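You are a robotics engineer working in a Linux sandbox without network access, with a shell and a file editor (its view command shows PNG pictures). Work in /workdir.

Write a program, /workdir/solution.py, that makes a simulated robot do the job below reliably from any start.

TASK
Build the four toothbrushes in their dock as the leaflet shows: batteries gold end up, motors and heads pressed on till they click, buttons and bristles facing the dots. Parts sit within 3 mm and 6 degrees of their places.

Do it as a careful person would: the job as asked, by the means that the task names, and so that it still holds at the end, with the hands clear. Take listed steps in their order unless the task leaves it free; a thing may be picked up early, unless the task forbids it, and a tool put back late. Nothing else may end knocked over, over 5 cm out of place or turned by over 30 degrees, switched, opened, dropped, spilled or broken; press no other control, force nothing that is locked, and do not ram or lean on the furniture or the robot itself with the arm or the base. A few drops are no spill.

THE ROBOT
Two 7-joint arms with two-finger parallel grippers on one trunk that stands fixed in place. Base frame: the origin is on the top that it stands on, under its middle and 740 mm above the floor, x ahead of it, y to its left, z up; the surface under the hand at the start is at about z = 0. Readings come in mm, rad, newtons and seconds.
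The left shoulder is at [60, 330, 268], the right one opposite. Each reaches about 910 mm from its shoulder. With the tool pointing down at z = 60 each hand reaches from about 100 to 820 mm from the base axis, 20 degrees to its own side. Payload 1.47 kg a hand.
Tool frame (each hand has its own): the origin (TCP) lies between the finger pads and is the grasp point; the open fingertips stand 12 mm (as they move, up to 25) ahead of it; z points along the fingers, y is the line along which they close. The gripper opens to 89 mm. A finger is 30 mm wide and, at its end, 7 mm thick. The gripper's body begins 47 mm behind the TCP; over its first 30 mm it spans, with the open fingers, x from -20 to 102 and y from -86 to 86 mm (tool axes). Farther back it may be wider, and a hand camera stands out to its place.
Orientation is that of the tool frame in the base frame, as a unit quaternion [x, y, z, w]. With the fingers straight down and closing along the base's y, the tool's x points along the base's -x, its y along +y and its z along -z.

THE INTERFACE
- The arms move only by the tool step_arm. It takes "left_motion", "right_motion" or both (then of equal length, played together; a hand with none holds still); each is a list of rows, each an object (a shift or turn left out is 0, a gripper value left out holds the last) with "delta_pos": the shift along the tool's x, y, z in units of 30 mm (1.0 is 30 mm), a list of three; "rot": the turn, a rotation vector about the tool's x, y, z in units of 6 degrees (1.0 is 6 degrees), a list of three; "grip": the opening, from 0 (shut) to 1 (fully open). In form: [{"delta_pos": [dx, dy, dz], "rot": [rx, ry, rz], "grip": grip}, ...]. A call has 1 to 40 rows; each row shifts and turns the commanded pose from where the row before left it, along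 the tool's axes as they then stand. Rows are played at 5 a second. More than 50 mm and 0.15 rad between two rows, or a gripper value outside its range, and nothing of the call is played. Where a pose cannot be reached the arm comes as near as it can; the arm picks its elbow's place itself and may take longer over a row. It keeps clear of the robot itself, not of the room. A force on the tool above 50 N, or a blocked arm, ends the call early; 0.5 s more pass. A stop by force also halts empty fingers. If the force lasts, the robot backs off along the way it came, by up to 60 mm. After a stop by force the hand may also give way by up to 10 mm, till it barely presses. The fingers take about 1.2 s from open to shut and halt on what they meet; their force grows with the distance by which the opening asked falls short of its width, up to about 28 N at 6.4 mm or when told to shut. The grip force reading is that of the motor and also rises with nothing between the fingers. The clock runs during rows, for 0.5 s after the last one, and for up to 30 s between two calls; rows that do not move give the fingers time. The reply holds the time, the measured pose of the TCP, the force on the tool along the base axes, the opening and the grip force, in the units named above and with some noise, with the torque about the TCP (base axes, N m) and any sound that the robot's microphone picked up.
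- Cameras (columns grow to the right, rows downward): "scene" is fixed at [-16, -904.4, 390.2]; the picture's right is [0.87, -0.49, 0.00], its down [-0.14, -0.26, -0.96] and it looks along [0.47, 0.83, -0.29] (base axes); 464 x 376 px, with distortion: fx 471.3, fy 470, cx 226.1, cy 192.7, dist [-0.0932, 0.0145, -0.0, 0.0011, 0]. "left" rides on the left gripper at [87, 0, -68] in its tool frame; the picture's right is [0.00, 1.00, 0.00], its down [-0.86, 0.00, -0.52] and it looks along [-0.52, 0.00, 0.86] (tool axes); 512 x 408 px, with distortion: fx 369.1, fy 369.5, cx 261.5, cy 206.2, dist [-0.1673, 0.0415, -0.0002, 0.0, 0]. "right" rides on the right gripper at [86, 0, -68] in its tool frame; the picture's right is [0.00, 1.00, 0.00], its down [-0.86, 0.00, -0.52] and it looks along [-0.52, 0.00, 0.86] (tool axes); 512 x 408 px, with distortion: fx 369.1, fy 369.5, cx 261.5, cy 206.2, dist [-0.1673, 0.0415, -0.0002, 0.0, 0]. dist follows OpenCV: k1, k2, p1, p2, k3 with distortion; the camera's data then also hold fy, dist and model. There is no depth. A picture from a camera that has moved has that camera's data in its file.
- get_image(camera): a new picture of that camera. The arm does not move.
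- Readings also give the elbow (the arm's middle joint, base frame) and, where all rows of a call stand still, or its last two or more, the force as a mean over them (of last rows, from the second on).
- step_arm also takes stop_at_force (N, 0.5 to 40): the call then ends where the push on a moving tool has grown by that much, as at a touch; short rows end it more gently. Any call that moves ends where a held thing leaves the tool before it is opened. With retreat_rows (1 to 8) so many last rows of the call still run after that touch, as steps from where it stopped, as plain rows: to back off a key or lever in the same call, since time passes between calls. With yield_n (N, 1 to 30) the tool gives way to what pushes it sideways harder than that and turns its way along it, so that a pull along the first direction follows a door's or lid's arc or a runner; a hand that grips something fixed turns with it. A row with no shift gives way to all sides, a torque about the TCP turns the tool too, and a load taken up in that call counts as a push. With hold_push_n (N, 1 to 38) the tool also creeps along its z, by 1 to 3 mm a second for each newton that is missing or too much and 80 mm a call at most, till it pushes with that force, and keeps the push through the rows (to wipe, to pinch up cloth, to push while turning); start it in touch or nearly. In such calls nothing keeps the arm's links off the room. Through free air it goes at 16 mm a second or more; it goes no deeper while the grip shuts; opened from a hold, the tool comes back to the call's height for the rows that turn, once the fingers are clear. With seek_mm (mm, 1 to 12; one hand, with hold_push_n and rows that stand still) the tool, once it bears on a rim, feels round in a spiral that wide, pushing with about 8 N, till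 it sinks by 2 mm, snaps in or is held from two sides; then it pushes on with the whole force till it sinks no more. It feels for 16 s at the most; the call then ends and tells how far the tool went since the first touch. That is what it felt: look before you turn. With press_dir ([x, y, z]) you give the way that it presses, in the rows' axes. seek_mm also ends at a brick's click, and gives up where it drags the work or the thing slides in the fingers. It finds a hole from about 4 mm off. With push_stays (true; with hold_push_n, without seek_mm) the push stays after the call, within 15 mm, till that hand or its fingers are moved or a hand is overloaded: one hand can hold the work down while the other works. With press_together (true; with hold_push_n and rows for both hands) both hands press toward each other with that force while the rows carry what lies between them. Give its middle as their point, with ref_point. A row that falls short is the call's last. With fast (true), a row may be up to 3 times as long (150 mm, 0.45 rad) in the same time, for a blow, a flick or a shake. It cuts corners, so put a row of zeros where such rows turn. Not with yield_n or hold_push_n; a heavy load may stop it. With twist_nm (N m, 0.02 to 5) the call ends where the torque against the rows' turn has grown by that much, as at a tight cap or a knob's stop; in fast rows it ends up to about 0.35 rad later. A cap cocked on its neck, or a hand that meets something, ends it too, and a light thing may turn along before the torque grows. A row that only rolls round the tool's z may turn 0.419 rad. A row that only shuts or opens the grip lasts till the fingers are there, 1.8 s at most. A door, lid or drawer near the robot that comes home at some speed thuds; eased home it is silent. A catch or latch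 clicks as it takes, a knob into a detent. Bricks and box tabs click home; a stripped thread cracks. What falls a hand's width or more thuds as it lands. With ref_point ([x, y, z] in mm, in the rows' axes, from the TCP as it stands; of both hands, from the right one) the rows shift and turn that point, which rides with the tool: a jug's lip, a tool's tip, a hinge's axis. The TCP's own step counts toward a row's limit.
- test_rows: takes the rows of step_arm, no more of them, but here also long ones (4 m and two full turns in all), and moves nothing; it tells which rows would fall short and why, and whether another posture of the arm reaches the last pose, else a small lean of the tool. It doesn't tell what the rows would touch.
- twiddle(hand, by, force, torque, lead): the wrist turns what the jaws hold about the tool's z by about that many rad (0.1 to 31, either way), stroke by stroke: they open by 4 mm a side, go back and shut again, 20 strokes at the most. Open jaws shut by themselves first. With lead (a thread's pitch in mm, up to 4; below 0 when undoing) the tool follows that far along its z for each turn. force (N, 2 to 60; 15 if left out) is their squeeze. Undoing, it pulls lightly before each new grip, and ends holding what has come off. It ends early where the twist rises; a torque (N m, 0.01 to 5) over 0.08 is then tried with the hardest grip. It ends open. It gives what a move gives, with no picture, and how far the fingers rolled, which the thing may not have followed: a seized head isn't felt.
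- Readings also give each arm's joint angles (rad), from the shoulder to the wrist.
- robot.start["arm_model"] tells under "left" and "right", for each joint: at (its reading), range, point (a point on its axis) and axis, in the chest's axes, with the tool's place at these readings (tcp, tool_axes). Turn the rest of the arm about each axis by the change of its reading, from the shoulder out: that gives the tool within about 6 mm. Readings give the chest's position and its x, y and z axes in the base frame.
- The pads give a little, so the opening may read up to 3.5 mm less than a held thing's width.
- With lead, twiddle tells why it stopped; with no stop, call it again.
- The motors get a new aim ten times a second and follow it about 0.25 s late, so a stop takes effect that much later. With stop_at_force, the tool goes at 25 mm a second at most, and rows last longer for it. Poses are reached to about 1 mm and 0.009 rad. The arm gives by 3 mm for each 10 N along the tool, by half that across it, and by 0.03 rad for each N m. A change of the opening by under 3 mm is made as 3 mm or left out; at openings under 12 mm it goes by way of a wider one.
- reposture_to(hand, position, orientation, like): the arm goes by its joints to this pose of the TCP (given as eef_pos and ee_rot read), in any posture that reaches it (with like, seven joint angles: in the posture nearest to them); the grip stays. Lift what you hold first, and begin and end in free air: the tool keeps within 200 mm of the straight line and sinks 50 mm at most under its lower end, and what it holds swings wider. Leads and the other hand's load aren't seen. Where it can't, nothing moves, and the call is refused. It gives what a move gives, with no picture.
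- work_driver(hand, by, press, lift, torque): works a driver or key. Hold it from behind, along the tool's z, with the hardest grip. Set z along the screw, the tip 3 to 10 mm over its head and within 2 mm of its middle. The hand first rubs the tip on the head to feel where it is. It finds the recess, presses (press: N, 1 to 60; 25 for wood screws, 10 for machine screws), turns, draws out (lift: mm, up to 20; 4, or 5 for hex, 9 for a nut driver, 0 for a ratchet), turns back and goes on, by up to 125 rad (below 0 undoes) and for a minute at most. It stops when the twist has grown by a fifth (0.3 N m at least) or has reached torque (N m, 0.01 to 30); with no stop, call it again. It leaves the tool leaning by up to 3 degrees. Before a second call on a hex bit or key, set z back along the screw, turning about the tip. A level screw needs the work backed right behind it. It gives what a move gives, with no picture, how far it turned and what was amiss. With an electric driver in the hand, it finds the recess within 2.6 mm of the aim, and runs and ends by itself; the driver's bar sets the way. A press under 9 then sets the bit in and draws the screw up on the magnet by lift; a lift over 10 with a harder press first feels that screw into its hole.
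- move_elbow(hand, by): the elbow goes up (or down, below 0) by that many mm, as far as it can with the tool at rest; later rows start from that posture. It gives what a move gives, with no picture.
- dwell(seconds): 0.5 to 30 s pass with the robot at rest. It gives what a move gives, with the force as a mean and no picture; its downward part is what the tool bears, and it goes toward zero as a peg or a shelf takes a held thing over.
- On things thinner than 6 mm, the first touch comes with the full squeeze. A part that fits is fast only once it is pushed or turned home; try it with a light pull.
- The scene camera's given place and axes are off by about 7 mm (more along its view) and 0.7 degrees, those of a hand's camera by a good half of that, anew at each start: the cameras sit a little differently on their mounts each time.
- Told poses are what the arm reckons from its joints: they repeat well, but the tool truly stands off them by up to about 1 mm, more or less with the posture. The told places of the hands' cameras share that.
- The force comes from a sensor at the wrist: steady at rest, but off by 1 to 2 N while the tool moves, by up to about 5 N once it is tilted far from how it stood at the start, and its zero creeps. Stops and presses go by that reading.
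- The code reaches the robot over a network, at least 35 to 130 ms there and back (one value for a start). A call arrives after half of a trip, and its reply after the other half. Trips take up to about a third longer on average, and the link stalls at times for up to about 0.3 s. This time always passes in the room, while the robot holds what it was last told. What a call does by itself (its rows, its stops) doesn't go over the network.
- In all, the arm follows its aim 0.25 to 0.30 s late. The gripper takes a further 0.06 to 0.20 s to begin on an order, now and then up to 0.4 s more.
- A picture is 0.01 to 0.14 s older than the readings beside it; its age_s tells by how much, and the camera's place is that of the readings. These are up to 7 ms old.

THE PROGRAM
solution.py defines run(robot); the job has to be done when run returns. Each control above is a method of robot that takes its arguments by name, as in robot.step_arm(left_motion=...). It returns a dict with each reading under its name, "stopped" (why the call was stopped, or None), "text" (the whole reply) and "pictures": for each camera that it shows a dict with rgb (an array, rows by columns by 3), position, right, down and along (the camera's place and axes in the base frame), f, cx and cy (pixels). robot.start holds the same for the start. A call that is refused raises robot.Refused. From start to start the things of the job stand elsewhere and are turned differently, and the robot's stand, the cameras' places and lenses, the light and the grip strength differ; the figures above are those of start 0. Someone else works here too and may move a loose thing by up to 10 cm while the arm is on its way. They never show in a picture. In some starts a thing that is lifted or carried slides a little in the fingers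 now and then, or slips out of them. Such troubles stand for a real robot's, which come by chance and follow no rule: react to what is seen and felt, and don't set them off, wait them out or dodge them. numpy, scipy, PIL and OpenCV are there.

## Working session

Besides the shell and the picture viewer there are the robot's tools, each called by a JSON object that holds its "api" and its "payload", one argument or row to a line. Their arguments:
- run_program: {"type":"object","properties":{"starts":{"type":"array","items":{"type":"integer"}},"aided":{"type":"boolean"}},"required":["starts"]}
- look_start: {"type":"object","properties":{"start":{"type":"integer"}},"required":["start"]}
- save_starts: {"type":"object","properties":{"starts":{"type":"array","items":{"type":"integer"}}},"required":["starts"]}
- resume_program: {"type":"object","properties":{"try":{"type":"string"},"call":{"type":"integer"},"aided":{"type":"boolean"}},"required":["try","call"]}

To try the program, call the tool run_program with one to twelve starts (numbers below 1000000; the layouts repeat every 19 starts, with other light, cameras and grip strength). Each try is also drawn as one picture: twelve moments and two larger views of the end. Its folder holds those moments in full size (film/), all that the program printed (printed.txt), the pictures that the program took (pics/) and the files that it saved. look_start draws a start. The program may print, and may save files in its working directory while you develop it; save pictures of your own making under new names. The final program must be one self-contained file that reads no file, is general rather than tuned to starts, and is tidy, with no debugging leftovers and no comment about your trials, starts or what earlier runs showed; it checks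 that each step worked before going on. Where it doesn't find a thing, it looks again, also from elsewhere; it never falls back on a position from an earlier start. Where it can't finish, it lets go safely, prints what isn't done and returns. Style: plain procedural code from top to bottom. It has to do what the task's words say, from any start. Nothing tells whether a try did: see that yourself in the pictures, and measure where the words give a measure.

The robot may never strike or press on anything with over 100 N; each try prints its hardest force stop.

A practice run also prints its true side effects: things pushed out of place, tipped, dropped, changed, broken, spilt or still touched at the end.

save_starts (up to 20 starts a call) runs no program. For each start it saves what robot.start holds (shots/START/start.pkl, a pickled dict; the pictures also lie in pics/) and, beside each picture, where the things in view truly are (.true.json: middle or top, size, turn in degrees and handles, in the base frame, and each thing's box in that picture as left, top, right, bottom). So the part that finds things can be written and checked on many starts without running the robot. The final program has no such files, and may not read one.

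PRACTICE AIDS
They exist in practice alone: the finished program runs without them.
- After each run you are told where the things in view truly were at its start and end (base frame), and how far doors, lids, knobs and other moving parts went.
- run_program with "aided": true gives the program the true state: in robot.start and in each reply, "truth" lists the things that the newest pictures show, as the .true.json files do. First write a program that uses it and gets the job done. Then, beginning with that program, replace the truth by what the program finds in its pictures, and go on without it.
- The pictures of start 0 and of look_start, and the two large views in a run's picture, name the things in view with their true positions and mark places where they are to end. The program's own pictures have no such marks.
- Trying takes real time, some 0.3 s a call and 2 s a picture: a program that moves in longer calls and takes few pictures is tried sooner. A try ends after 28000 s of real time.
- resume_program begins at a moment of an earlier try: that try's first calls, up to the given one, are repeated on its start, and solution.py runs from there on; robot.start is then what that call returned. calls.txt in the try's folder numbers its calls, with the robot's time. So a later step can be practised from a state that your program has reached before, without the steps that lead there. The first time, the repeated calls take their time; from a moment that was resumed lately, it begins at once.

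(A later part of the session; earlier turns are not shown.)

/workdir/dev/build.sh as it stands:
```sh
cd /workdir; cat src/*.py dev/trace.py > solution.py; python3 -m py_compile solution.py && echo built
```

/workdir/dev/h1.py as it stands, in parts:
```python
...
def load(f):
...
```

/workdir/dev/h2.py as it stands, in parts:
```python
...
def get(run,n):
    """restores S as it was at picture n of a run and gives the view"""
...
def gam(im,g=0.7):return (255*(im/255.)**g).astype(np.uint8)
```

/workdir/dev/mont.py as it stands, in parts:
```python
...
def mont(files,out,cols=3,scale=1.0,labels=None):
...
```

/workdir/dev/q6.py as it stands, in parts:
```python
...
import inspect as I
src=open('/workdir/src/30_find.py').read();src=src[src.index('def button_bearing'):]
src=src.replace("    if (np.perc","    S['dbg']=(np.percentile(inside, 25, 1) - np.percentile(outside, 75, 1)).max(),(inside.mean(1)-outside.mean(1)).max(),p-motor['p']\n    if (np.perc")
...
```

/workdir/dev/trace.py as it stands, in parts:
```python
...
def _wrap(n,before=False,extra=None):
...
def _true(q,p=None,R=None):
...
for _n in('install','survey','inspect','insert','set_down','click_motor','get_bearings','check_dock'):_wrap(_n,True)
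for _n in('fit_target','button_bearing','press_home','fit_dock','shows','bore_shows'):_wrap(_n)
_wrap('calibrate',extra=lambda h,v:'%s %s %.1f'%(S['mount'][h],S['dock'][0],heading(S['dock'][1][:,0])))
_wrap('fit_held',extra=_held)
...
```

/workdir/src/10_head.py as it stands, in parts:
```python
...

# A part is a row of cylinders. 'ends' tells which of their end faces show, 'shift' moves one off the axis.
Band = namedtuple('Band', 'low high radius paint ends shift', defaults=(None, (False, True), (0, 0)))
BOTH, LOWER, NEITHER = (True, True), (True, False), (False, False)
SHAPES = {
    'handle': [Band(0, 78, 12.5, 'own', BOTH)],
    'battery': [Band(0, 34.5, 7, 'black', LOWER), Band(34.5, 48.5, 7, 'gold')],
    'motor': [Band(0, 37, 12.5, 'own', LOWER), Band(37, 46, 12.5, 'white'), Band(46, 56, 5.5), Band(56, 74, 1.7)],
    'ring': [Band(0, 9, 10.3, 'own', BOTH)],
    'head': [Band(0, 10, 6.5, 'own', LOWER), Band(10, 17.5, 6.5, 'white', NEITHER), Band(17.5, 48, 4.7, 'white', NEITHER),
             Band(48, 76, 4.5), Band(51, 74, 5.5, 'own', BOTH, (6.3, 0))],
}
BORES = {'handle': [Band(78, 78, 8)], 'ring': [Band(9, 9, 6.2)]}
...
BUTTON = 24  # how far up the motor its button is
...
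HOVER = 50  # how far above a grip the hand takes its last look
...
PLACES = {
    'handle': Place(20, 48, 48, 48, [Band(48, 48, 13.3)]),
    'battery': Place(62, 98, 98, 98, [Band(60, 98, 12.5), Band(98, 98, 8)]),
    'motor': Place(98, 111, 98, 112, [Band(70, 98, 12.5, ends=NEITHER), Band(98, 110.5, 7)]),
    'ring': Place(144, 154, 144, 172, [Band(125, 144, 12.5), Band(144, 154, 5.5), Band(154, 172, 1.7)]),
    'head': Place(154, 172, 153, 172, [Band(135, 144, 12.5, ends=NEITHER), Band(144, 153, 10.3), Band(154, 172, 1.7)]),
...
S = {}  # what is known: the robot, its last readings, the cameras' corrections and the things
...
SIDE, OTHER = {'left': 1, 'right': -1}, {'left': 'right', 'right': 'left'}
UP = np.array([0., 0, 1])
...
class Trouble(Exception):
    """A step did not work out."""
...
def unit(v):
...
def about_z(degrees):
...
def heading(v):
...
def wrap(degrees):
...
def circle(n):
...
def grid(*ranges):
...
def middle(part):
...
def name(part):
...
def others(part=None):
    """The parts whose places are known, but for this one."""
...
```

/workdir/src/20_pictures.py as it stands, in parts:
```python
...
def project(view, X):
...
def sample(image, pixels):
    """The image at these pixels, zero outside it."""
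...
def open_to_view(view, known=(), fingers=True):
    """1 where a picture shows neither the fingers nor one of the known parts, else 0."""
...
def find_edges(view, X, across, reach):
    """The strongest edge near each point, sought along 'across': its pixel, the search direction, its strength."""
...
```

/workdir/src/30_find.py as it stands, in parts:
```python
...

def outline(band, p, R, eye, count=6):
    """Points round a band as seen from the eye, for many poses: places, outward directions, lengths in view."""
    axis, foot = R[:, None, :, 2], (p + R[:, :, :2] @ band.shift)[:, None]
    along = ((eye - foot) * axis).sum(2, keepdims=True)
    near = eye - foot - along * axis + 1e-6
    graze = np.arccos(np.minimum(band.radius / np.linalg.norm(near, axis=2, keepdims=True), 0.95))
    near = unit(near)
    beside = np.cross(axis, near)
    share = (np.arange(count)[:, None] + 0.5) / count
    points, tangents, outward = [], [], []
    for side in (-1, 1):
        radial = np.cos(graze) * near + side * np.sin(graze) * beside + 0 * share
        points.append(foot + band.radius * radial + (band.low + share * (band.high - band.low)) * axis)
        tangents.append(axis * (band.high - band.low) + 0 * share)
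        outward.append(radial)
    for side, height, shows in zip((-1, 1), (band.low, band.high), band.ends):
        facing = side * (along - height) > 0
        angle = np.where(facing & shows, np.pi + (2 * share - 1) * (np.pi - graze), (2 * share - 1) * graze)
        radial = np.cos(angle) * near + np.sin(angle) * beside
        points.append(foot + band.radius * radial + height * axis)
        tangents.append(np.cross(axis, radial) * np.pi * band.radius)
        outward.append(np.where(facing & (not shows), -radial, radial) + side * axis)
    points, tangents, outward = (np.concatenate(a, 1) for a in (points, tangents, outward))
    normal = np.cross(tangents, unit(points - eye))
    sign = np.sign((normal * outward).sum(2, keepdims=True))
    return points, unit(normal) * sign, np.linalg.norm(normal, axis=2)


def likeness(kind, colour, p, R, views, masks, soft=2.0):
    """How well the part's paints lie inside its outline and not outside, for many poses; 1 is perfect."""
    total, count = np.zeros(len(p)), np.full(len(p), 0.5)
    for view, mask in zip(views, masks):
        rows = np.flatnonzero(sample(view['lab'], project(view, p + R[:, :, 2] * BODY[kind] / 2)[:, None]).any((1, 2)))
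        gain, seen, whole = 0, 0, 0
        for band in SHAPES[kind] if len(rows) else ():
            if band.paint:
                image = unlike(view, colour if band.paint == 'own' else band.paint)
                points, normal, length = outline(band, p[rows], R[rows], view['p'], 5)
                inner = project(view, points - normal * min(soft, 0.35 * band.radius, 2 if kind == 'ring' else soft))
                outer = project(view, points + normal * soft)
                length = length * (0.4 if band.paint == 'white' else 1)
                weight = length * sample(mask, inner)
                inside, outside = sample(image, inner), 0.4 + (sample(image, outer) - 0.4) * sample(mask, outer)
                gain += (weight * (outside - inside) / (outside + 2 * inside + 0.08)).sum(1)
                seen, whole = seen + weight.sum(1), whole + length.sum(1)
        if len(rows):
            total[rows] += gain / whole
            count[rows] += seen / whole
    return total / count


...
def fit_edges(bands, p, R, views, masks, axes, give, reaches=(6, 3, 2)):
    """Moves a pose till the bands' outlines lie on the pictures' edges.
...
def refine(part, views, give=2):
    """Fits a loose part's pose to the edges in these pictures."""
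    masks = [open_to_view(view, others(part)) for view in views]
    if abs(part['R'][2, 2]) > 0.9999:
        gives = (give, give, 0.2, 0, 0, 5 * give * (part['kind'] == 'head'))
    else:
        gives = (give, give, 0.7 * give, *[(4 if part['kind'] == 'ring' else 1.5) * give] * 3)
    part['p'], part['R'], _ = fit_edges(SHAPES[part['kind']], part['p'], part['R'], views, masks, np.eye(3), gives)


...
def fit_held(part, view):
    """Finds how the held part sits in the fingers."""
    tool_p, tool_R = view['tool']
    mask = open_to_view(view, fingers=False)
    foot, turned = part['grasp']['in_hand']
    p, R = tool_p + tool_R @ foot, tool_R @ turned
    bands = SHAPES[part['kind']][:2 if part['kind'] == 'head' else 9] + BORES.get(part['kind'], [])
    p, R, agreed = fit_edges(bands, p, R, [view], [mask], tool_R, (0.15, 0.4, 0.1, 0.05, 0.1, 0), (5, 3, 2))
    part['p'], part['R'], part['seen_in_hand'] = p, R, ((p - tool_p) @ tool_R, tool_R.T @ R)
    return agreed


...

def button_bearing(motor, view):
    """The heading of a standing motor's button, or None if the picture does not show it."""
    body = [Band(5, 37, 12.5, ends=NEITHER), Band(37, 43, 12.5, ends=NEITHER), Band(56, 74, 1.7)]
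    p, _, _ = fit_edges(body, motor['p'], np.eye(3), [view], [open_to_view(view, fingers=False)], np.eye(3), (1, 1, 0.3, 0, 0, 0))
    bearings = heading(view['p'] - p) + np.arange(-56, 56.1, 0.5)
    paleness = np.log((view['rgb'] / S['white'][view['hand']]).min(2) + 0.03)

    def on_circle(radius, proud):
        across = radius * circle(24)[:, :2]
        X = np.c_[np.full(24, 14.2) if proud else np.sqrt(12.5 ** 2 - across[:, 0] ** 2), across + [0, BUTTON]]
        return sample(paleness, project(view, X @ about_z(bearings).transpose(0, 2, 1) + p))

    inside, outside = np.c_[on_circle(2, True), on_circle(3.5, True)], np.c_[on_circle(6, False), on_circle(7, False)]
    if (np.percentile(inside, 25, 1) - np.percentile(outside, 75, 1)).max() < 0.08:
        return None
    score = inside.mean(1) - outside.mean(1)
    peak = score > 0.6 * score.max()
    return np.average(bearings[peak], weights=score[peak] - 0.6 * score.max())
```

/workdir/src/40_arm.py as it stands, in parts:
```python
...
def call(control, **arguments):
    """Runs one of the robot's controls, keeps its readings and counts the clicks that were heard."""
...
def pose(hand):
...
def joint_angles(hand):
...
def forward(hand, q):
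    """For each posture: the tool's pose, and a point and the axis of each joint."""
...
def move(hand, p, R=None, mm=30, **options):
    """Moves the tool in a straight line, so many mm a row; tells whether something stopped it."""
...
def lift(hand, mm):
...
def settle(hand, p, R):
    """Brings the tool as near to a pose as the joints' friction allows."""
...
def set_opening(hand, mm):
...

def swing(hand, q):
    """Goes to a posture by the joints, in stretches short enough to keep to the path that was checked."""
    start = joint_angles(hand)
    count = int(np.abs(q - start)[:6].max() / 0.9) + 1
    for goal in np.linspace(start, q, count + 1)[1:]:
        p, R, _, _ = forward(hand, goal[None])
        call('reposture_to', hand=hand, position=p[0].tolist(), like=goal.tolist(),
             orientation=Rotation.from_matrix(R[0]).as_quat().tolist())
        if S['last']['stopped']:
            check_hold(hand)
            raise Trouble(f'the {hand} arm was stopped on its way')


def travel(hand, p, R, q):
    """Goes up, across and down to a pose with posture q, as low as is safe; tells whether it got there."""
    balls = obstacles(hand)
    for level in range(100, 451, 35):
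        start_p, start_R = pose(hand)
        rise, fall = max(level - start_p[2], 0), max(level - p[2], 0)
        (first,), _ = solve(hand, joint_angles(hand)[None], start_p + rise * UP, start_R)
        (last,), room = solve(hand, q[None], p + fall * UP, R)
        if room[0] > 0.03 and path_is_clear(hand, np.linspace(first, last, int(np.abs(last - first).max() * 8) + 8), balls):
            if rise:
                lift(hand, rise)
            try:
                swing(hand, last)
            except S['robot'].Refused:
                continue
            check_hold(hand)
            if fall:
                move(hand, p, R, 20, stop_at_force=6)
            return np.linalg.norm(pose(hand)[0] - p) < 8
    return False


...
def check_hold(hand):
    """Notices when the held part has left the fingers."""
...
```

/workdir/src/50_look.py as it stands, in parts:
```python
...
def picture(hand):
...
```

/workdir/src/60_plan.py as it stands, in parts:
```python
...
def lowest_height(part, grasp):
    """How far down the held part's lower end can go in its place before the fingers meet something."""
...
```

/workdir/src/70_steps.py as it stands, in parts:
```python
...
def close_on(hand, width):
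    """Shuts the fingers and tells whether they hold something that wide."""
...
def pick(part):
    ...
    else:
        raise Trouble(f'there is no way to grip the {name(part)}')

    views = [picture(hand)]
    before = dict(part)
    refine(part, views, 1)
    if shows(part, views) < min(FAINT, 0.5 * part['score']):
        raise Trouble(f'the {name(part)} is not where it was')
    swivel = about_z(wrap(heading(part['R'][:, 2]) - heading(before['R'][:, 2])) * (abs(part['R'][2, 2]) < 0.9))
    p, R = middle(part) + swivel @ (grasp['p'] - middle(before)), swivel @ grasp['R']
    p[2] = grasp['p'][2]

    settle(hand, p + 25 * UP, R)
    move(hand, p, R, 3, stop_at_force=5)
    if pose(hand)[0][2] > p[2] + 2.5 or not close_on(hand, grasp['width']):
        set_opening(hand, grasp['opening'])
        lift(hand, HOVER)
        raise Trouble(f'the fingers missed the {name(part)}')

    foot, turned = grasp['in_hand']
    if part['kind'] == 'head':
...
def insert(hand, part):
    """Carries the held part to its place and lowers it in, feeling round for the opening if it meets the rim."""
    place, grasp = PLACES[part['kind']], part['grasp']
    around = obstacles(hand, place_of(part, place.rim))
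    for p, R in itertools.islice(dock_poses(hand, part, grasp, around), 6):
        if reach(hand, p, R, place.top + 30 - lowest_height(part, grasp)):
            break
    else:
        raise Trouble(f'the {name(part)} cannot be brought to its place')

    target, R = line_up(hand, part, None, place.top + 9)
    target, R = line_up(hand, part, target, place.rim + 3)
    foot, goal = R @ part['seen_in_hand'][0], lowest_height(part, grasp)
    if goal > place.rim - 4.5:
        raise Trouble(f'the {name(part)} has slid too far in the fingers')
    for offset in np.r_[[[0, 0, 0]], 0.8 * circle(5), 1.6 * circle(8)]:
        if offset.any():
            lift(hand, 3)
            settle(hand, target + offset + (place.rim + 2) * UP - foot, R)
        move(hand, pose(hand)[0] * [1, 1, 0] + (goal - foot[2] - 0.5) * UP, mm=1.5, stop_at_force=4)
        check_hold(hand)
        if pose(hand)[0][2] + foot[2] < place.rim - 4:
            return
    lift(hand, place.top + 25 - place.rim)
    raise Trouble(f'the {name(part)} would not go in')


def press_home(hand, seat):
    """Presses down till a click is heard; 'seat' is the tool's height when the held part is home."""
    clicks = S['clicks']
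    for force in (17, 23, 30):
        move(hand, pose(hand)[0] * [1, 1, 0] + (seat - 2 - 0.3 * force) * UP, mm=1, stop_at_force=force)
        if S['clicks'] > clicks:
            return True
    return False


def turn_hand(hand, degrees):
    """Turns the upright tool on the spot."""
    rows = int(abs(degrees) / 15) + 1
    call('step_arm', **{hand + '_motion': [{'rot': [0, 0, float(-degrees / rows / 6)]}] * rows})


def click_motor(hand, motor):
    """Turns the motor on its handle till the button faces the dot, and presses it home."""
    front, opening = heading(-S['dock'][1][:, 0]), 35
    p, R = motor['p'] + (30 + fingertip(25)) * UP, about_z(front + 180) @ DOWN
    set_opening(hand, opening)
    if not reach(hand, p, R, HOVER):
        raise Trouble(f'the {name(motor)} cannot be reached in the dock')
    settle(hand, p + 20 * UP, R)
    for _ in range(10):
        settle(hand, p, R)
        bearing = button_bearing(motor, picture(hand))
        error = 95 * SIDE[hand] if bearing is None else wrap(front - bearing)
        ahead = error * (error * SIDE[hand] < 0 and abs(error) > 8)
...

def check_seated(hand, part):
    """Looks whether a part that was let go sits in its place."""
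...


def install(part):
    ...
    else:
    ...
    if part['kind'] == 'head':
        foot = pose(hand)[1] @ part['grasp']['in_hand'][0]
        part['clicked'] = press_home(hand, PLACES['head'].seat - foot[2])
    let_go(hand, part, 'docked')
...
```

View /workdir/v/a.png

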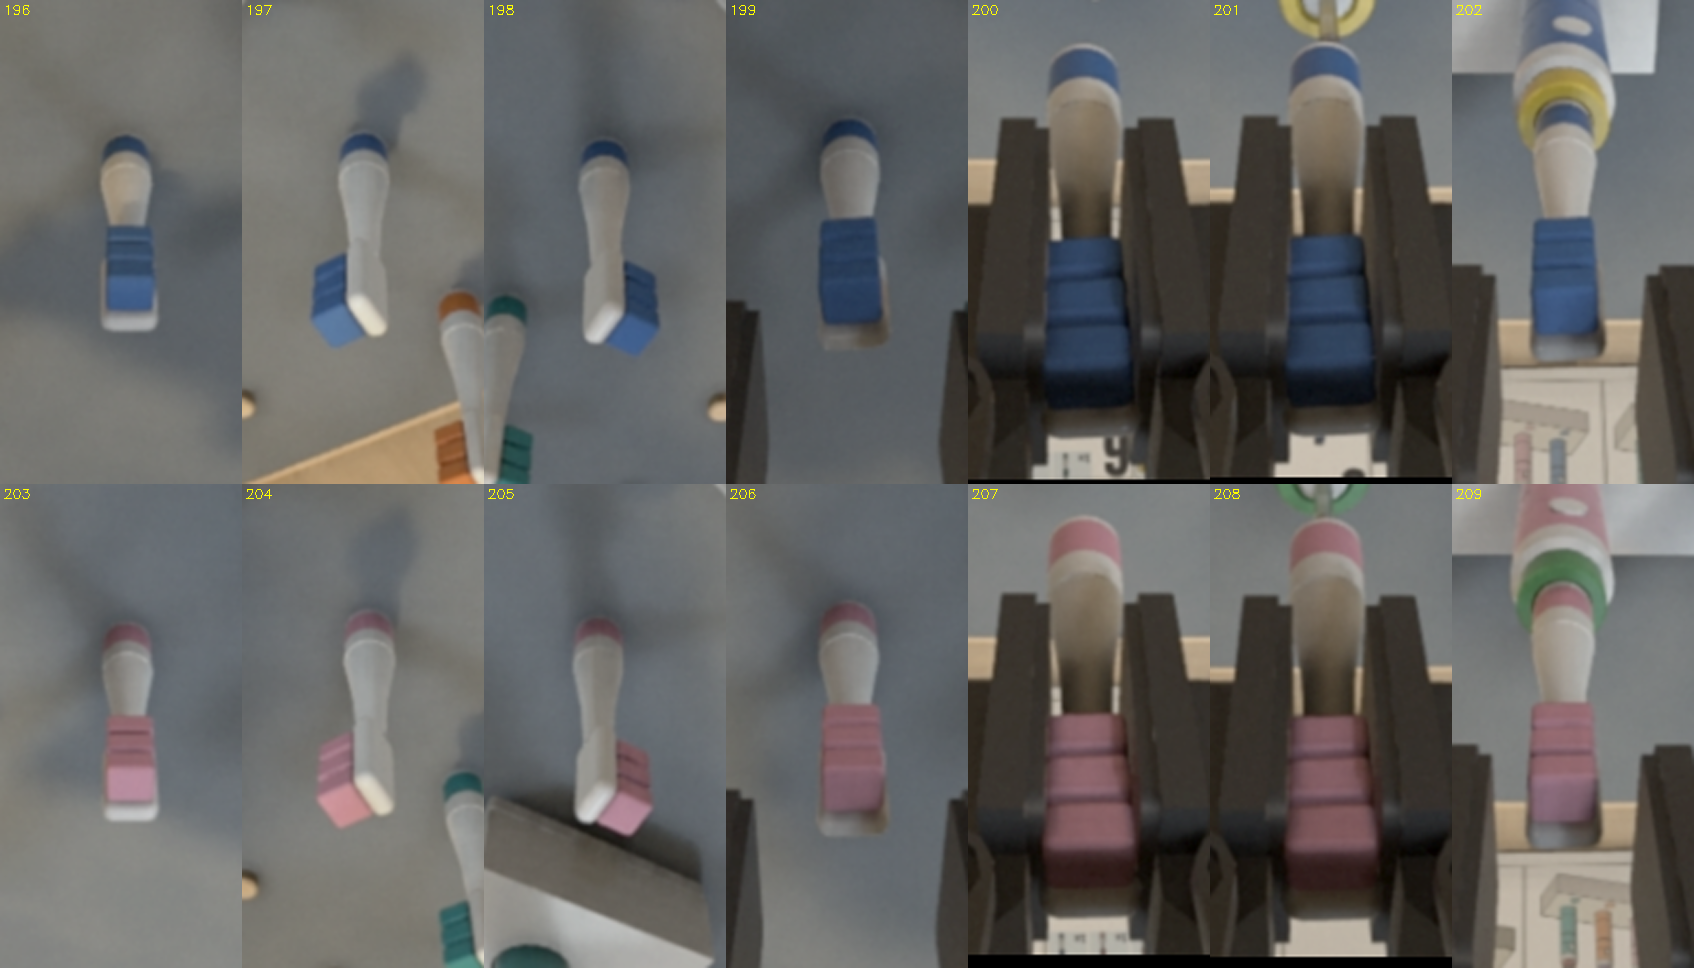

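```bash
cd /workdir && export OMP_NUM_THREADS=1 OPENBLAS_NUM_THREADS=1; python3 - <<'E'
f='src/10_head.py';s=open(f).read()
s=s.replace("""# A part is a row of cylinders. 'ends' tells which of their end faces show, 'shift' moves one off the axis.
Band = namedtuple('Band', 'low high radius paint ends shift', defaults=(None, (False, True), (0, 0)))""","""# A part is a row of cylinders. 'ends' tells which of their end faces show, 'shift' moves one off the axis,
# and 'box' makes it a box with these half widths.
Band = namedtuple('Band', 'low high radius paint ends shift box', defaults=(None, (False, True), (0, 0), None))""")
s=s.replace("Band(48, 76, 4.5), Band(51, 74, 5.5, 'own', BOTH, (6.3, 0))]","Band(48, 76, 4.5, box=(2.2, 5.5)), Band(51, 74, 5.5, 'own', shift=(6.5, 0), box=(4.3, 5.1))]")
open(f,'w').write(s)
f='src/30_find.py';s=open(f).read()
a=s.index('def outline');b=s.index('def likeness')
s=s[:a]+'''def cylinder_outline(band, foot, R, eye, share):
    axis = R[:, None, :, 2]
    along = ((eye - foot) * axis).sum(2, keepdims=True)
    near = eye - foot - along * axis + 1e-6
    graze = np.arccos(np.minimum(band.radius / np.linalg.norm(near, axis=2, keepdims=True), 0.95))
    near = unit(near)
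    beside = np.cross(axis, near)
    for side in (-1, 1):
        radial = np.cos(graze) * near + side * np.sin(graze) * beside
        yield foot + band.radius * radial + (band.low + share * (band.high - band.low)) * axis, axis * (band.high - band.low), radial
    for side, height, shows in zip((-1, 1), (band.low, band.high), band.ends):
        facing = side * (along - height) > 0
        angle = np.where(facing & shows, np.pi + (2 * share - 1) * (np.pi - graze), (2 * share - 1) * graze)
        radial = np.cos(angle) * near + np.sin(angle) * beside
        yield (foot + band.radius * radial + height * axis, np.cross(axis, radial) * np.pi * band.radius,
               np.where(facing & (not shows), -radial, radial) + side * axis)


def box_outline(band, foot, R, eye, share):
    axes, half = R.transpose(2, 0, 1)[:, :, None], (*band.box, (band.high - band.low) / 2)
    centre = foot + axes[2] * (band.low + band.high) / 2
    for i, j, k in ((0, 1, 2), (1, 2, 0), (2, 0, 1)):
        for one, two in itertools.product((-axes[j], axes[j]), (-axes[k], axes[k])):
            edge = centre + half[j] * one + half[k] * two
            on_outline = ((eye - edge) * one).sum(2, keepdims=True) * ((eye - edge) * two).sum(2, keepdims=True) < 0
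            yield edge + (1.6 * share[::2] - 0.7) * half[i] * axes[i], 3 * half[i] * axes[i] * on_outline, one + two


def outline(band, p, R, eye, count=6):
    """Points round a band as seen from the eye, for many poses: places, outward directions, lengths in view."""
    foot, share = (p + R[:, :, :2] @ band.shift)[:, None], (np.arange(count)[:, None] + 0.5) / count
    pieces = [np.broadcast_arrays(*piece) for piece in (box_outline if band.box else cylinder_outline)(band, foot, R, eye, share)]
    points, tangents, outward = (np.concatenate(column, 1) for column in zip(*pieces))
    normal = np.cross(tangents, unit(points - eye))
    sign = np.sign((normal * outward).sum(2, keepdims=True))
    return points, unit(normal) * sign, np.linalg.norm(normal, axis=2)


'''+s[b:]
a=s.index('def button_bearing')
s=s[:a]+'''def button_bearing(motor, view):
    """The heading of a standing motor's button, or None if the picture does not show it."""
    body = [Band(5, 37, 12.5, ends=NEITHER), Band(37, 43, 12.5, ends=NEITHER), Band(56, 74, 1.7)]
    p, _, _ = fit_edges(body, motor['p'], np.eye(3), [view], [open_to_view(view, fingers=False)], np.eye(3), (1, 1, 0.3, 0, 0, 0))
    bearings = heading(view['p'] - p) + np.arange(-52, 52.1, 0.5)
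    colourful = cv2.cvtColor(view['rgb'] / S['white'][view['hand']], cv2.COLOR_RGB2HSV)[..., 1]

    def on_discs(radius, height):
        X = np.concatenate([size * circle(16)[:, ::-1] for size in (1.5, 2.8, 3.8)]) + [radius, 0, height]
        return sample(colourful, project(view, X @ about_z(bearings).transpose(0, 2, 1) + p))

    paint = np.median(on_discs(12.5, 10))
    score = np.clip((0.9 - on_discs(14.2, BUTTON) / paint) / 0.45, 0, 1).mean(1)
    if score.max() < 0.6:
        return None
    return np.average(bearings, weights=np.maximum(score - 0.6 * score.max(), 0))


'''
open(f,'w').write(s)
E
sed -i 's/^src=src.replace.*/src=src.replace("    if score.max() <","    S[\\"dbg\\"]=score.max(),paint,p-motor[\\"p\\"]\\n    if score.max() <")/' dev/q6.py
python3 dev/q6.py 015_start38 88 89 92 93 96 110 111 112 115 116 119 134 135 136 137 138 139 140 143 158 159 160 161 162 165
cat > dev/q9.py <<'E'
exec(open('/workdir/dev/h2.py').read())
sets=[('015_start38',n) for n in(196,203,210,217)]+[('013_start0',n) for n in(197,204,211,218)]
D=[]
for r,n in sets:
    V=[get(r,n+i) for i in range(4)];q=min([q for q in S['parts'] if q['kind']=='head'],key=lambda q:np.linalg.norm((q['p']-V[3]['tool'][0])[:2]))
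    get(r,n);q0=[x for x in S['parts'] if name(x)==name(q)][0]
    D.append((V,dict(q),[open_to_view(v,others(q0)) for v in V]))
def resid(bands,which,edge):
    out=[]
    for V,q,M in D:
        for v,m in zip(V[:3],M):
            pts,nor,ln=(a[0] for a in outline(bands[which],q['p'][None],q['R'][None],v['p'],12))
            u,ac,st=find_edges(v,pts,nor,3);e=((u-project(v,pts))*ac).sum(1)*((pts-v['p'])@v['R'][:,2])/369
            n=nor@q['R'];loc=(pts-q['p'])@q['R']
            ok=(ln>0.5)&(st>5)
            out.append(np.c_[loc,n,e,st][ok])
    return np.concatenate(out)
for it in range(3):
    for V,q,M in D:
        q['p'],q['R'],ag=fit_edges(SHAPES['head'],q['p'],q['R'],V[:3],M[:3],np.eye(3),(2,2,.2,0,0,10))
    print([round(wrap(heading(q['R'][:,0])-180),1) for V,q,M in D])
    for w in(3,4):
        b=SHAPES['head'][w];A=resid(SHAPES['head'],w,0);c=np.array([*b.shift,(b.low+b.high)/2]);h=np.array([*b.box,(b.high-b.low)/2])
        s=np.round((A[:,:3]-c)/h*0.52)
        n=A[:,3:6]
        X=np.c_[(s[:,0]>0)*n[:,0],(s[:,0]<0)*n[:,0],s[:,1]*n[:,1],(s[:,2]>0)*n[:,2],(s[:,2]<0)*n[:,2]]
        x=least_squares(lambda x:np.r_[X@x-A[:,6],0.3*x],np.zeros(5),loss='cauchy',f_scale=0.25).x
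        x1,x0=c[0]+h[0]+x[0],c[0]-h[0]+x[1]
        SHAPES['head'][w]=b._replace(shift=((x1+x0)/2,0),box=((x1-x0)/2,h[1]+x[2]),high=b.high+x[3],low=b.low+x[4])
        print(w,np.round([x0,x1,h[1]+x[2],b.low+x[4],b.high+x[3]],2),np.median(abs(X@x-A[:,6])).round(2))
for V,q,M in D:
    p,R,ag=fit_edges(SHAPES['head'],q['p'],q['R'],V[3:],M[3:],np.eye(3),(1,1,.2,0,0,5));print(round(wrap(heading(R[:,0])-180),1),end=' ')
E
python3 dev/q9.py
```

```text
88 blue 46 -101 1.00 0.57 [-0.53  0.   -0.04]
89 blue 15 -50 1.00 0.57 [-0.91  0.01 -0.07]
92 blue 36 25 1.00 0.59 [-1.07 -0.59 -0.08]
93 blue 27 2 1.00 0.58 [-0.25 -0.36 -0.02]
96 blue 26 2 1.00 0.56 [-1.25  0.44 -0.12]
110 orange 31 [] 0.86 0.65 [-0.7   0.3  -0.07]
111 orange 20 [] 0.81 0.65 [-0.68  0.05 -0.07]
112 orange 23 [] 0.83 0.64 [-0.69  0.19 -0.08]
115 orange -30 [] 0.95 0.64 [-0.55 -0.07 -0.07]
116 orange 3 [] 0.82 0.64 [-0.65  0.28 -0.07]
119 orange 5 [] 0.89 0.65 [-1.42 -0.04 -0.15]
134 teal -16 [] 0.96 0.48 [-0.45  0.18 -0.06]
135 teal -21 [] 0.94 0.48 [-0.61  0.28 -0.06]
136 teal 21 [] 0.99 0.49 [-0.22  0.23 -0.04]
137 teal -35 [] 0.99 0.49 [-0.12  0.16 -0.03]
138 teal -30 [] 1.00 0.49 [-0.69  0.61 -0.08]
139 teal -19 [] 0.96 0.48 [-0.37  0.19 -0.07]
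140 teal -9 [] 0.97 0.48 [-0.44  0.14 -0.07]
143 teal -10 [] 0.92 0.50 [-1.56  1.24 -0.16]
158 pink 6 -100 0.63 0.32 [-1.01  0.24 -0.06]
159 pink None 165 0.59 0.32 [-0.87  0.2  -0.06]
160 pink 25 70 0.74 0.32 [-0.59 -0.39 -0.05]
161 pink -31 -25 0.82 0.32 [-0.56 -0.19 -0.04]
162 pink 0 1 0.77 0.32 [-0.79 -0.22 -0.05]
165 pink 6 1 0.78 0.33 [-1.12  0.74 -0.12]
[np.float64(-0.8), np.float64(0.1), np.float64(-0.4), np.float64(-1.0), np.float64(1.0), np.float64(1.2), np.float64(1.4), np.float64(0.2)]
3 [-2.25  1.75  5.26 47.09 74.33] 0.23
4 [ 2.26 10.86  4.83 53.87 73.52] 0.2
[np.float64(-0.5), np.float64(-0.4), np.float64(-0.4), np.float64(0.2), np.float64(-0.4), np.float64(0.1), np.float64(-0.9), np.float64(-0.4)]
3 [-2.32  1.69  5.26 46.12 74.27] 0.2
4 [ 2.6  10.83  4.83 54.17 73.54] 0.16
[np.float64(-0.4), np.float64(-0.3), np.float64(-0.4), np.float64(0.4), np.float64(-0.8), np.float64(-0.2), np.float64(-0.9), np.float64(-0.8)]
3 [-2.35  1.64  5.25 46.1  74.23] 0.2
4 [ 2.61 10.78  4.82 54.14 73.51] 0.15
-1.0 -0.3 -0.5 -0.3 -0.5 -0.6 0.2 -0.3 
```

```bash
cd /workdir && export OMP_NUM_THREADS=1 OPENBLAS_NUM_THREADS=1; python3 - <<'E'
f='src/10_head.py';s=open(f).read()
s=s.replace("Band(48, 76, 4.5, box=(2.2, 5.5)), Band(51, 74, 5.5, 'own', shift=(6.5, 0), box=(4.3, 5.1))]","Band(47, 74.5, 4.5, shift=(-0.3, 0), box=(2, 5.3)), Band(54, 73.5, 5.5, 'own', shift=(6.7, 0), box=(4.1, 4.8))]")
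open(f,'w').write(s)
f='src/30_find.py';s=open(f).read()
a=s.index("    bearings = heading(view['p'] - p) + np.arange(-52")
s=s[:a]+'''    bearings = heading(view['p'] - p) + np.arange(-55, 55.1, 0.5)
    disc = np.concatenate([size * circle(16)[:, ::-1] for size in (1.5, 2.8, 3.8)]) + [14.2, 0, BUTTON]
    X = disc @ about_z(bearings).transpose(0, 2, 1) + p
    before_body = np.clip(11.5 - np.abs(np.cross(unit((X - view['p']) * [1, 1, 0]), X - p)[..., 2]), 0, 1)
    saturation = sample(cv2.cvtColor(view['rgb'] / S['white'][view['hand']], cv2.COLOR_RGB2HSV)[..., 1], project(view, X))
    paint = np.percentile(saturation[before_body > 0.5], 75)
    score = (np.clip((0.85 - saturation / paint) / 0.35, 0, 1) * before_body).sum(1) / (before_body.sum(1) + 4)
    if score.max() < 0.45:
        return None
    return np.average(bearings, weights=np.maximum(score - 0.6 * score.max(), 0))


'''
open(f,'w').write(s)
E
python3 dev/q6.py 015_start38 88 89 92 93 96 110 111 112 115 116 119 134 135 136 137 138 139 140 143 158 159 160 161 162 165 | cut -d'[' -f1-2 | cut -c1-34 | paste - - -
```

```text
88 blue 44 -101 0.84 0.62 [-0.53  	89 blue 30 -50 0.84 0.61 [-0.91  0	92 blue 33 25 0.90 0.63 [-1.07 -0.
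93 blue 24 2 0.84 0.57 [-0.25 -0.3	96 blue 25 2 0.79 0.48 [-1.25  0.4	110 orange 50 [] 0.45 0.74 
111 orange None [] 0.40 0.75 	112 orange None [] 0.37 0.74 	115 orange -39 [] 0.71 0.74 
116 orange -5 [] 0.71 0.66 	119 orange 2 [] 0.70 0.66 	134 teal -42 [] 0.60 0.54 
135 teal -48 [] 0.54 0.54 	136 teal 32 [] 0.81 0.54 	137 teal -44 [] 0.74 0.55 
138 teal -34 [] 0.82 0.54 	139 teal -15 [] 0.76 0.50 	140 teal -1 [] 0.76 0.48 
143 teal -17 [] 0.79 0.43 	158 pink None -100 0.14 0.35 [-1.0	159 pink None 165 0.11 0.35 [-0.87
160 pink None 70 0.13 0.35 [-0.59 	161 pink -30 -25 0.78 0.35 [-0.56 	162 pink 0 1 0.73 0.34 [-0.79 -0.2
165 pink 1 1 0.73 0.36 [-1.12  0.7		
```

```bash
cd /workdir && export OMP_NUM_THREADS=1 OPENBLAS_NUM_THREADS=1; cat > dev/q10.py <<'E'
exec(open('/workdir/dev/h2.py').read())
ims=[];L=[]
for n in map(int,sys.argv[2:]):
    v=get(sys.argv[1],n)
    m=min([q for q in S['parts'] if q['kind']=='motor' and q['state']=='docked'],key=lambda q:np.linalg.norm((q['p']-v['tool'][0])[:2]))
    body = [Band(5, 37, 12.5, ends=NEITHER), Band(37, 43, 12.5, ends=NEITHER), Band(56, 74, 1.7)]
    p, _, _ = fit_edges(body, m['p'], np.eye(3), [v], [open_to_view(v, fingers=False)], np.eye(3), (1, 1, 0.3, 0, 0, 0))
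    b=heading(v['p']-p)+np.arange(-80,80,1.)
    X=(about_z(b)[:,:,0]*12.5)[None]+np.arange(44,4,-0.25)[:,None,None]*UP+p
    im=sample(v['rgb']/S['white'][v['hand']],project(v,X))
    ims.append(gam((np.clip(im[...,::-1],0,1)*255).astype(np.uint8),0.8));L.append(str(n))
mont(ims,'v/a.png',8,1.2,L)
E
python3 dev/q10.py 015_start38 88 89 92 93 96 110 115 116 134 135 136 137 138 139 160 161
```

```text
(no output)
```

View /workdir/v/a.png

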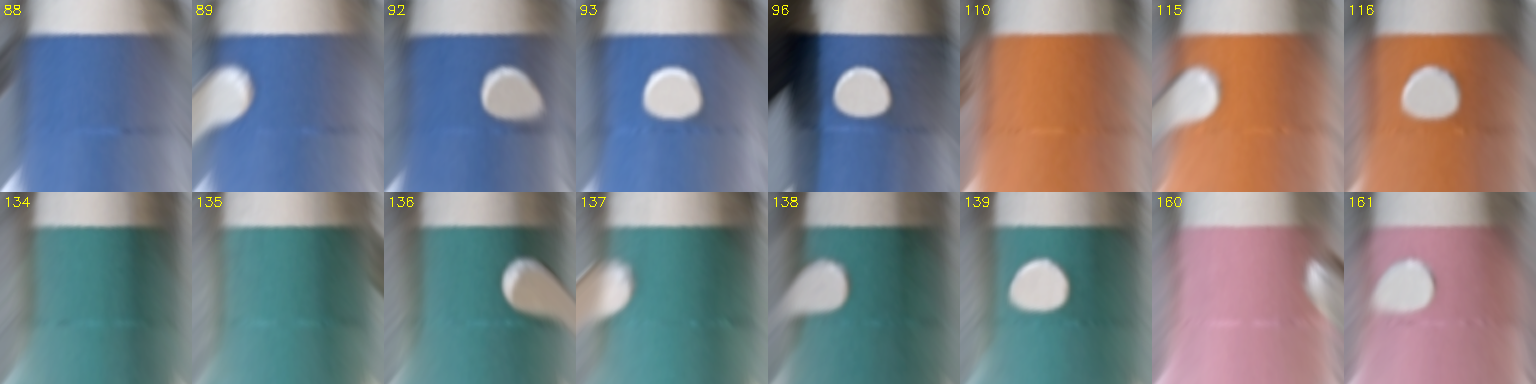

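```bash
cd /workdir && export OMP_NUM_THREADS=1 OPENBLAS_NUM_THREADS=1; python3 - <<'E'
f='src/30_find.py';s=open(f).read()
a=s.index("    bearings = heading(view['p'] - p) + np.arange(-55")
s=s[:a]+'''    bearings = heading(view['p'] - p) + np.arange(-60, 60.1, 0.5)
    X = grid([14.2], np.linspace(-4.2, 4.2, 22), [BUTTON]).reshape(-1, 3) @ about_z(bearings).transpose(0, 2, 1) + p
    before_body = np.clip(12.3 - np.abs(np.cross(unit((X - view['p']) * [1, 1, 0]), X - p)[..., 2]), 0, 1)
    below, here, above = (sample(view['lab'], project(view, X + z * UP)) for z in (-10, 0, 10))
    contrast = np.minimum(np.linalg.norm(here - below, axis=2), np.linalg.norm(here - above, axis=2))
    score = (np.clip(contrast / 10 - 0.7, 0, 1) * before_body).sum(1) / (before_body.sum(1) + 3)
    if score.max() < 0.5:
        return None
    return np.average(bearings, weights=np.maximum(score - 0.6 * score.max(), 0))


'''
open(f,'w').write(s)
E
sed -i 's/score.max(),paint,/score.max(),0,/' dev/q6.py; python3 dev/q6.py 015_start38 88 89 92 93 96 110 111 112 115 116 119 134 135 136 137 138 139 140 143 158 159 160 161 162 165 | cut -c1-28 | paste - - - -
```

```text
88 blue None -101 0.00 0.00 	89 blue -42 -50 0.68 0.00 [-	92 blue 24 25 0.77 0.00 [-1.	93 blue 2 2 0.85 0.00 [-0.25
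96 blue 3 2 0.84 0.00 [-1.25	110 orange None [] 0.00 0.00	111 orange None [] 0.00 0.00	112 orange None [] 0.00 0.00
115 orange -41 [] 0.81 0.00 	116 orange -5 [] 0.84 0.00 [	119 orange 2 [] 0.85 0.00 [-	134 teal None [] 0.00 0.00 [
135 teal None [] 0.00 0.00 [	136 teal 43 [] 0.82 0.00 [-0	137 teal -48 [] 0.67 0.00 [-	138 teal -33 [] 0.78 0.00 [-
139 teal -10 [] 0.79 0.00 [-	140 teal -0 [] 0.81 0.00 [-0	143 teal 1 [] 0.81 0.00 [-1.	158 pink None -100 0.00 0.00
159 pink None 165 0.00 0.00 	160 pink None 70 0.00 0.00 [	161 pink -27 -25 0.73 0.00 [	162 pink 1 1 0.78 0.00 [-0.7
165 pink 2 1 0.78 0.00 [-1.1			
```

```bash
cd /workdir && grep -n "hold_push" dev/*.py | head -3; python3 - <<'E'
f='src/70_steps.py';s=open(f).read()
a=s.index("    foot, goal = R @ part['seen_in_hand']");b=s.index('def turn_hand')
s=s[:a]+'''    foot, goal = R @ part['seen_in_hand'][0], lowest_height(part, grasp)
    if goal > place.rim - 4.5:
        raise Trouble(f'the {name(part)} has slid too far in the fingers')

    # The camera tells least about the direction in which it looks, so the opening is sought mostly along that.
    spots = grid(np.arange(-4, 4.1, 0.25), np.arange(-2.5, 2.6, 0.25), [0]).reshape(-1, 3)
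    chance = (1 + ((spots / [1.8, 1, 1]) ** 2).sum(1)) ** -2.5
    spots = spots @ about_z(heading(R[:, 0])).T + target - foot * [1, 1, 0]
    near = np.exp(-(cdist(spots, spots) / 0.7) ** 4)
    for _ in range(16):
        move(hand, pose(hand)[0] * [1, 1, 0] + (goal - foot[2] - 0.5) * UP, mm=1.5, stop_at_force=4)
        check_hold(hand)
        p = pose(hand)[0]
        if p[2] + foot[2] < place.rim - 4:
            return
        chance *= 1 - 0.85 * near[np.linalg.norm(spots - p, axis=1).argmin()]
        lift(hand, 3)
        move(hand, pose(hand)[0] + (spots[(near @ chance).argmax()] - p) * [1, 1, 0])
    lift(hand, place.top + 25 - place.rim)
    raise Trouble(f'the {name(part)} would not go in')


def press_home(hand):
    """Presses down, harder each time, till a click is heard."""
    clicks = S['clicks']
    for force in (18, 24, 30):
        call('step_arm', **{hand + '_motion': [{'delta_pos': [0, 0, 0]}] * 6}, hold_push_n=force)
        if S['clicks'] > clicks:
            return True
    return False


'''+s[b:]
a=s.index("    for _ in range(10):\n        settle(hand, p, R)");b=s.index('def check_seated')
s=s[:a]+'''    for attempt in range(12):
        settle(hand, p, R)
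        bearing = button_bearing(motor, picture(hand))
        error = 100 * SIDE[hand] if bearing is None else wrap(front - bearing)
        if motor.get('clicked') and abs(error) < 2 + attempt / 6:
            return lift(hand, HOVER)
        if error * SIDE[hand] < -15:
            turn_hand(hand, -error)
        if not close_on(hand, 25):
            break
        turn_hand(hand, error)
        if abs(error) < 15 and not motor.get('clicked'):
            motor['clicked'] = press_home(hand)
        set_opening(hand, opening)
    set_opening(hand, opening)
    lift(hand, HOVER)
    raise Trouble(f'the {name(motor)} would not click on with its button to the dot')


'''+s[b:]
s=s.replace("""        foot = pose(hand)[1] @ part['grasp']['in_hand'][0]
        part['clicked'] = press_home(hand, PLACES['head'].seat - foot[2])""","""        part['clicked'] = press_home(hand)""")
a=s.index("    swivel = about_z(wrap(heading(part['R'][:, 2])");b=s.index("    settle(hand, p + 25 * UP, R)")
s=s[:a]+'''    axis = 2 if abs(part['R'][2, 2]) < 0.9 else 0
    swivel = about_z(wrap(heading(part['R'][:, axis]) - heading(before['R'][:, axis])) * (axis == 2 or part['kind'] == 'head'))
    p, R = middle(part) + swivel @ (grasp['p'] - middle(before)), swivel @ grasp['R']
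    p[2] = grasp['p'][2]

'''+s[b:]
open(f,'w').write(s)
f='src/40_arm.py';s=open(f).read()
a=s.index('def swing');b=s.index('def travel')
s=s[:a]+'''def swing(hand, q):
    """Goes to a posture by the joints, in stretches that keep to the path that was checked; tells whether it could."""
    start = joint_angles(hand)
    count = int(np.abs(q - start)[:6].max() / 0.9) + 1
    for goal in np.linspace(start, q, count + 1)[1:]:
        p, R, _, _ = forward(hand, goal[None])
        try:
            call('reposture_to', hand=hand, position=p[0].tolist(), like=goal.tolist(),
                 orientation=Rotation.from_matrix(R[0]).as_quat().tolist())
        except S['robot'].Refused:
            arrived = False
            continue
        check_hold(hand)
        if S['last']['stopped']:
            raise Trouble(f'the {hand} arm was stopped on its way')
        arrived = True
    return arrived


'''+s[b:]
s=s.replace("""            try:
                swing(hand, last)
            except S['robot'].Refused:
                continue
            check_hold(hand)
            if fall:
                move(hand, p, R, 20, stop_at_force=6)
            return np.linalg.norm(pose(hand)[0] - p) < 8
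""","""            if swing(hand, last):
                if fall:
                    move(hand, p, R, 20, stop_at_force=6)
                return np.linalg.norm(pose(hand)[0] - p) < 8
""")
open(f,'w').write(s)
f='src/30_find.py';s=open(f).read()
s=s.replace("gives = (give, give, 0.2, 0, 0, 5 * give * (part['kind'] == 'head'))","gives = (give, give, 0.2, 0, 0, 2 * give ** 2 * (part['kind'] == 'head'))")
s=s.replace("SHAPES[part['kind']][:2 if part['kind'] == 'head' else 9] + BORES","SHAPES[part['kind']] + BORES")
open(f,'w').write(s)
f='dev/trace.py';s=open(f).read()
s=s.replace("_wrap('calibrate'","_wrap('press_home',extra=lambda h:'%s %s'%(pose(h)[0],S['last'][h+'_force']))\n_wrap('calibrate'").replace("'button_bearing','press_home',","'button_bearing',")
s=s.replace("for _n in('fit_target','button_bearing',","_wrap('button_bearing',extra=lambda q,v:_true(q))\nfor _n in('fit_target',")
open(f,'w').write(s)
E
bash dev/build.sh; grep -n "mm=1.5" -B3 src/70_steps.py | head -5; python3 - <<'E'
import pickle
d=pickle.load(open('/workdir/shots/0/start.pkl','rb'));print(d['arm_model']['right']['range'])
E
```

```text
dev/t6.py:6:        r=rep(h,robot.step_arm(right_motion=[{}]*5,hold_push_n=f),'push%d'%f)
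built
105-    spots = spots @ about_z(heading(R[:, 0])).T + target - foot * [1, 1, 0]
106-    near = np.exp(-(cdist(spots, spots) / 0.7) ** 4)
107-    for _ in range(16):
108:        move(hand, pose(hand)[0] * [1, 1, 0] + (goal - foot[2] - 0.5) * UP, mm=1.5, stop_at_force=4)
[[-3.05433, 3.05433], [-2.02458, 2.05949], [-3.05433, 3.05433], [-0.05236, 3.15905], [-3.05433, 3.05433], [-1.65806, 3.10669], [-3.05433, 3.05433]]
```

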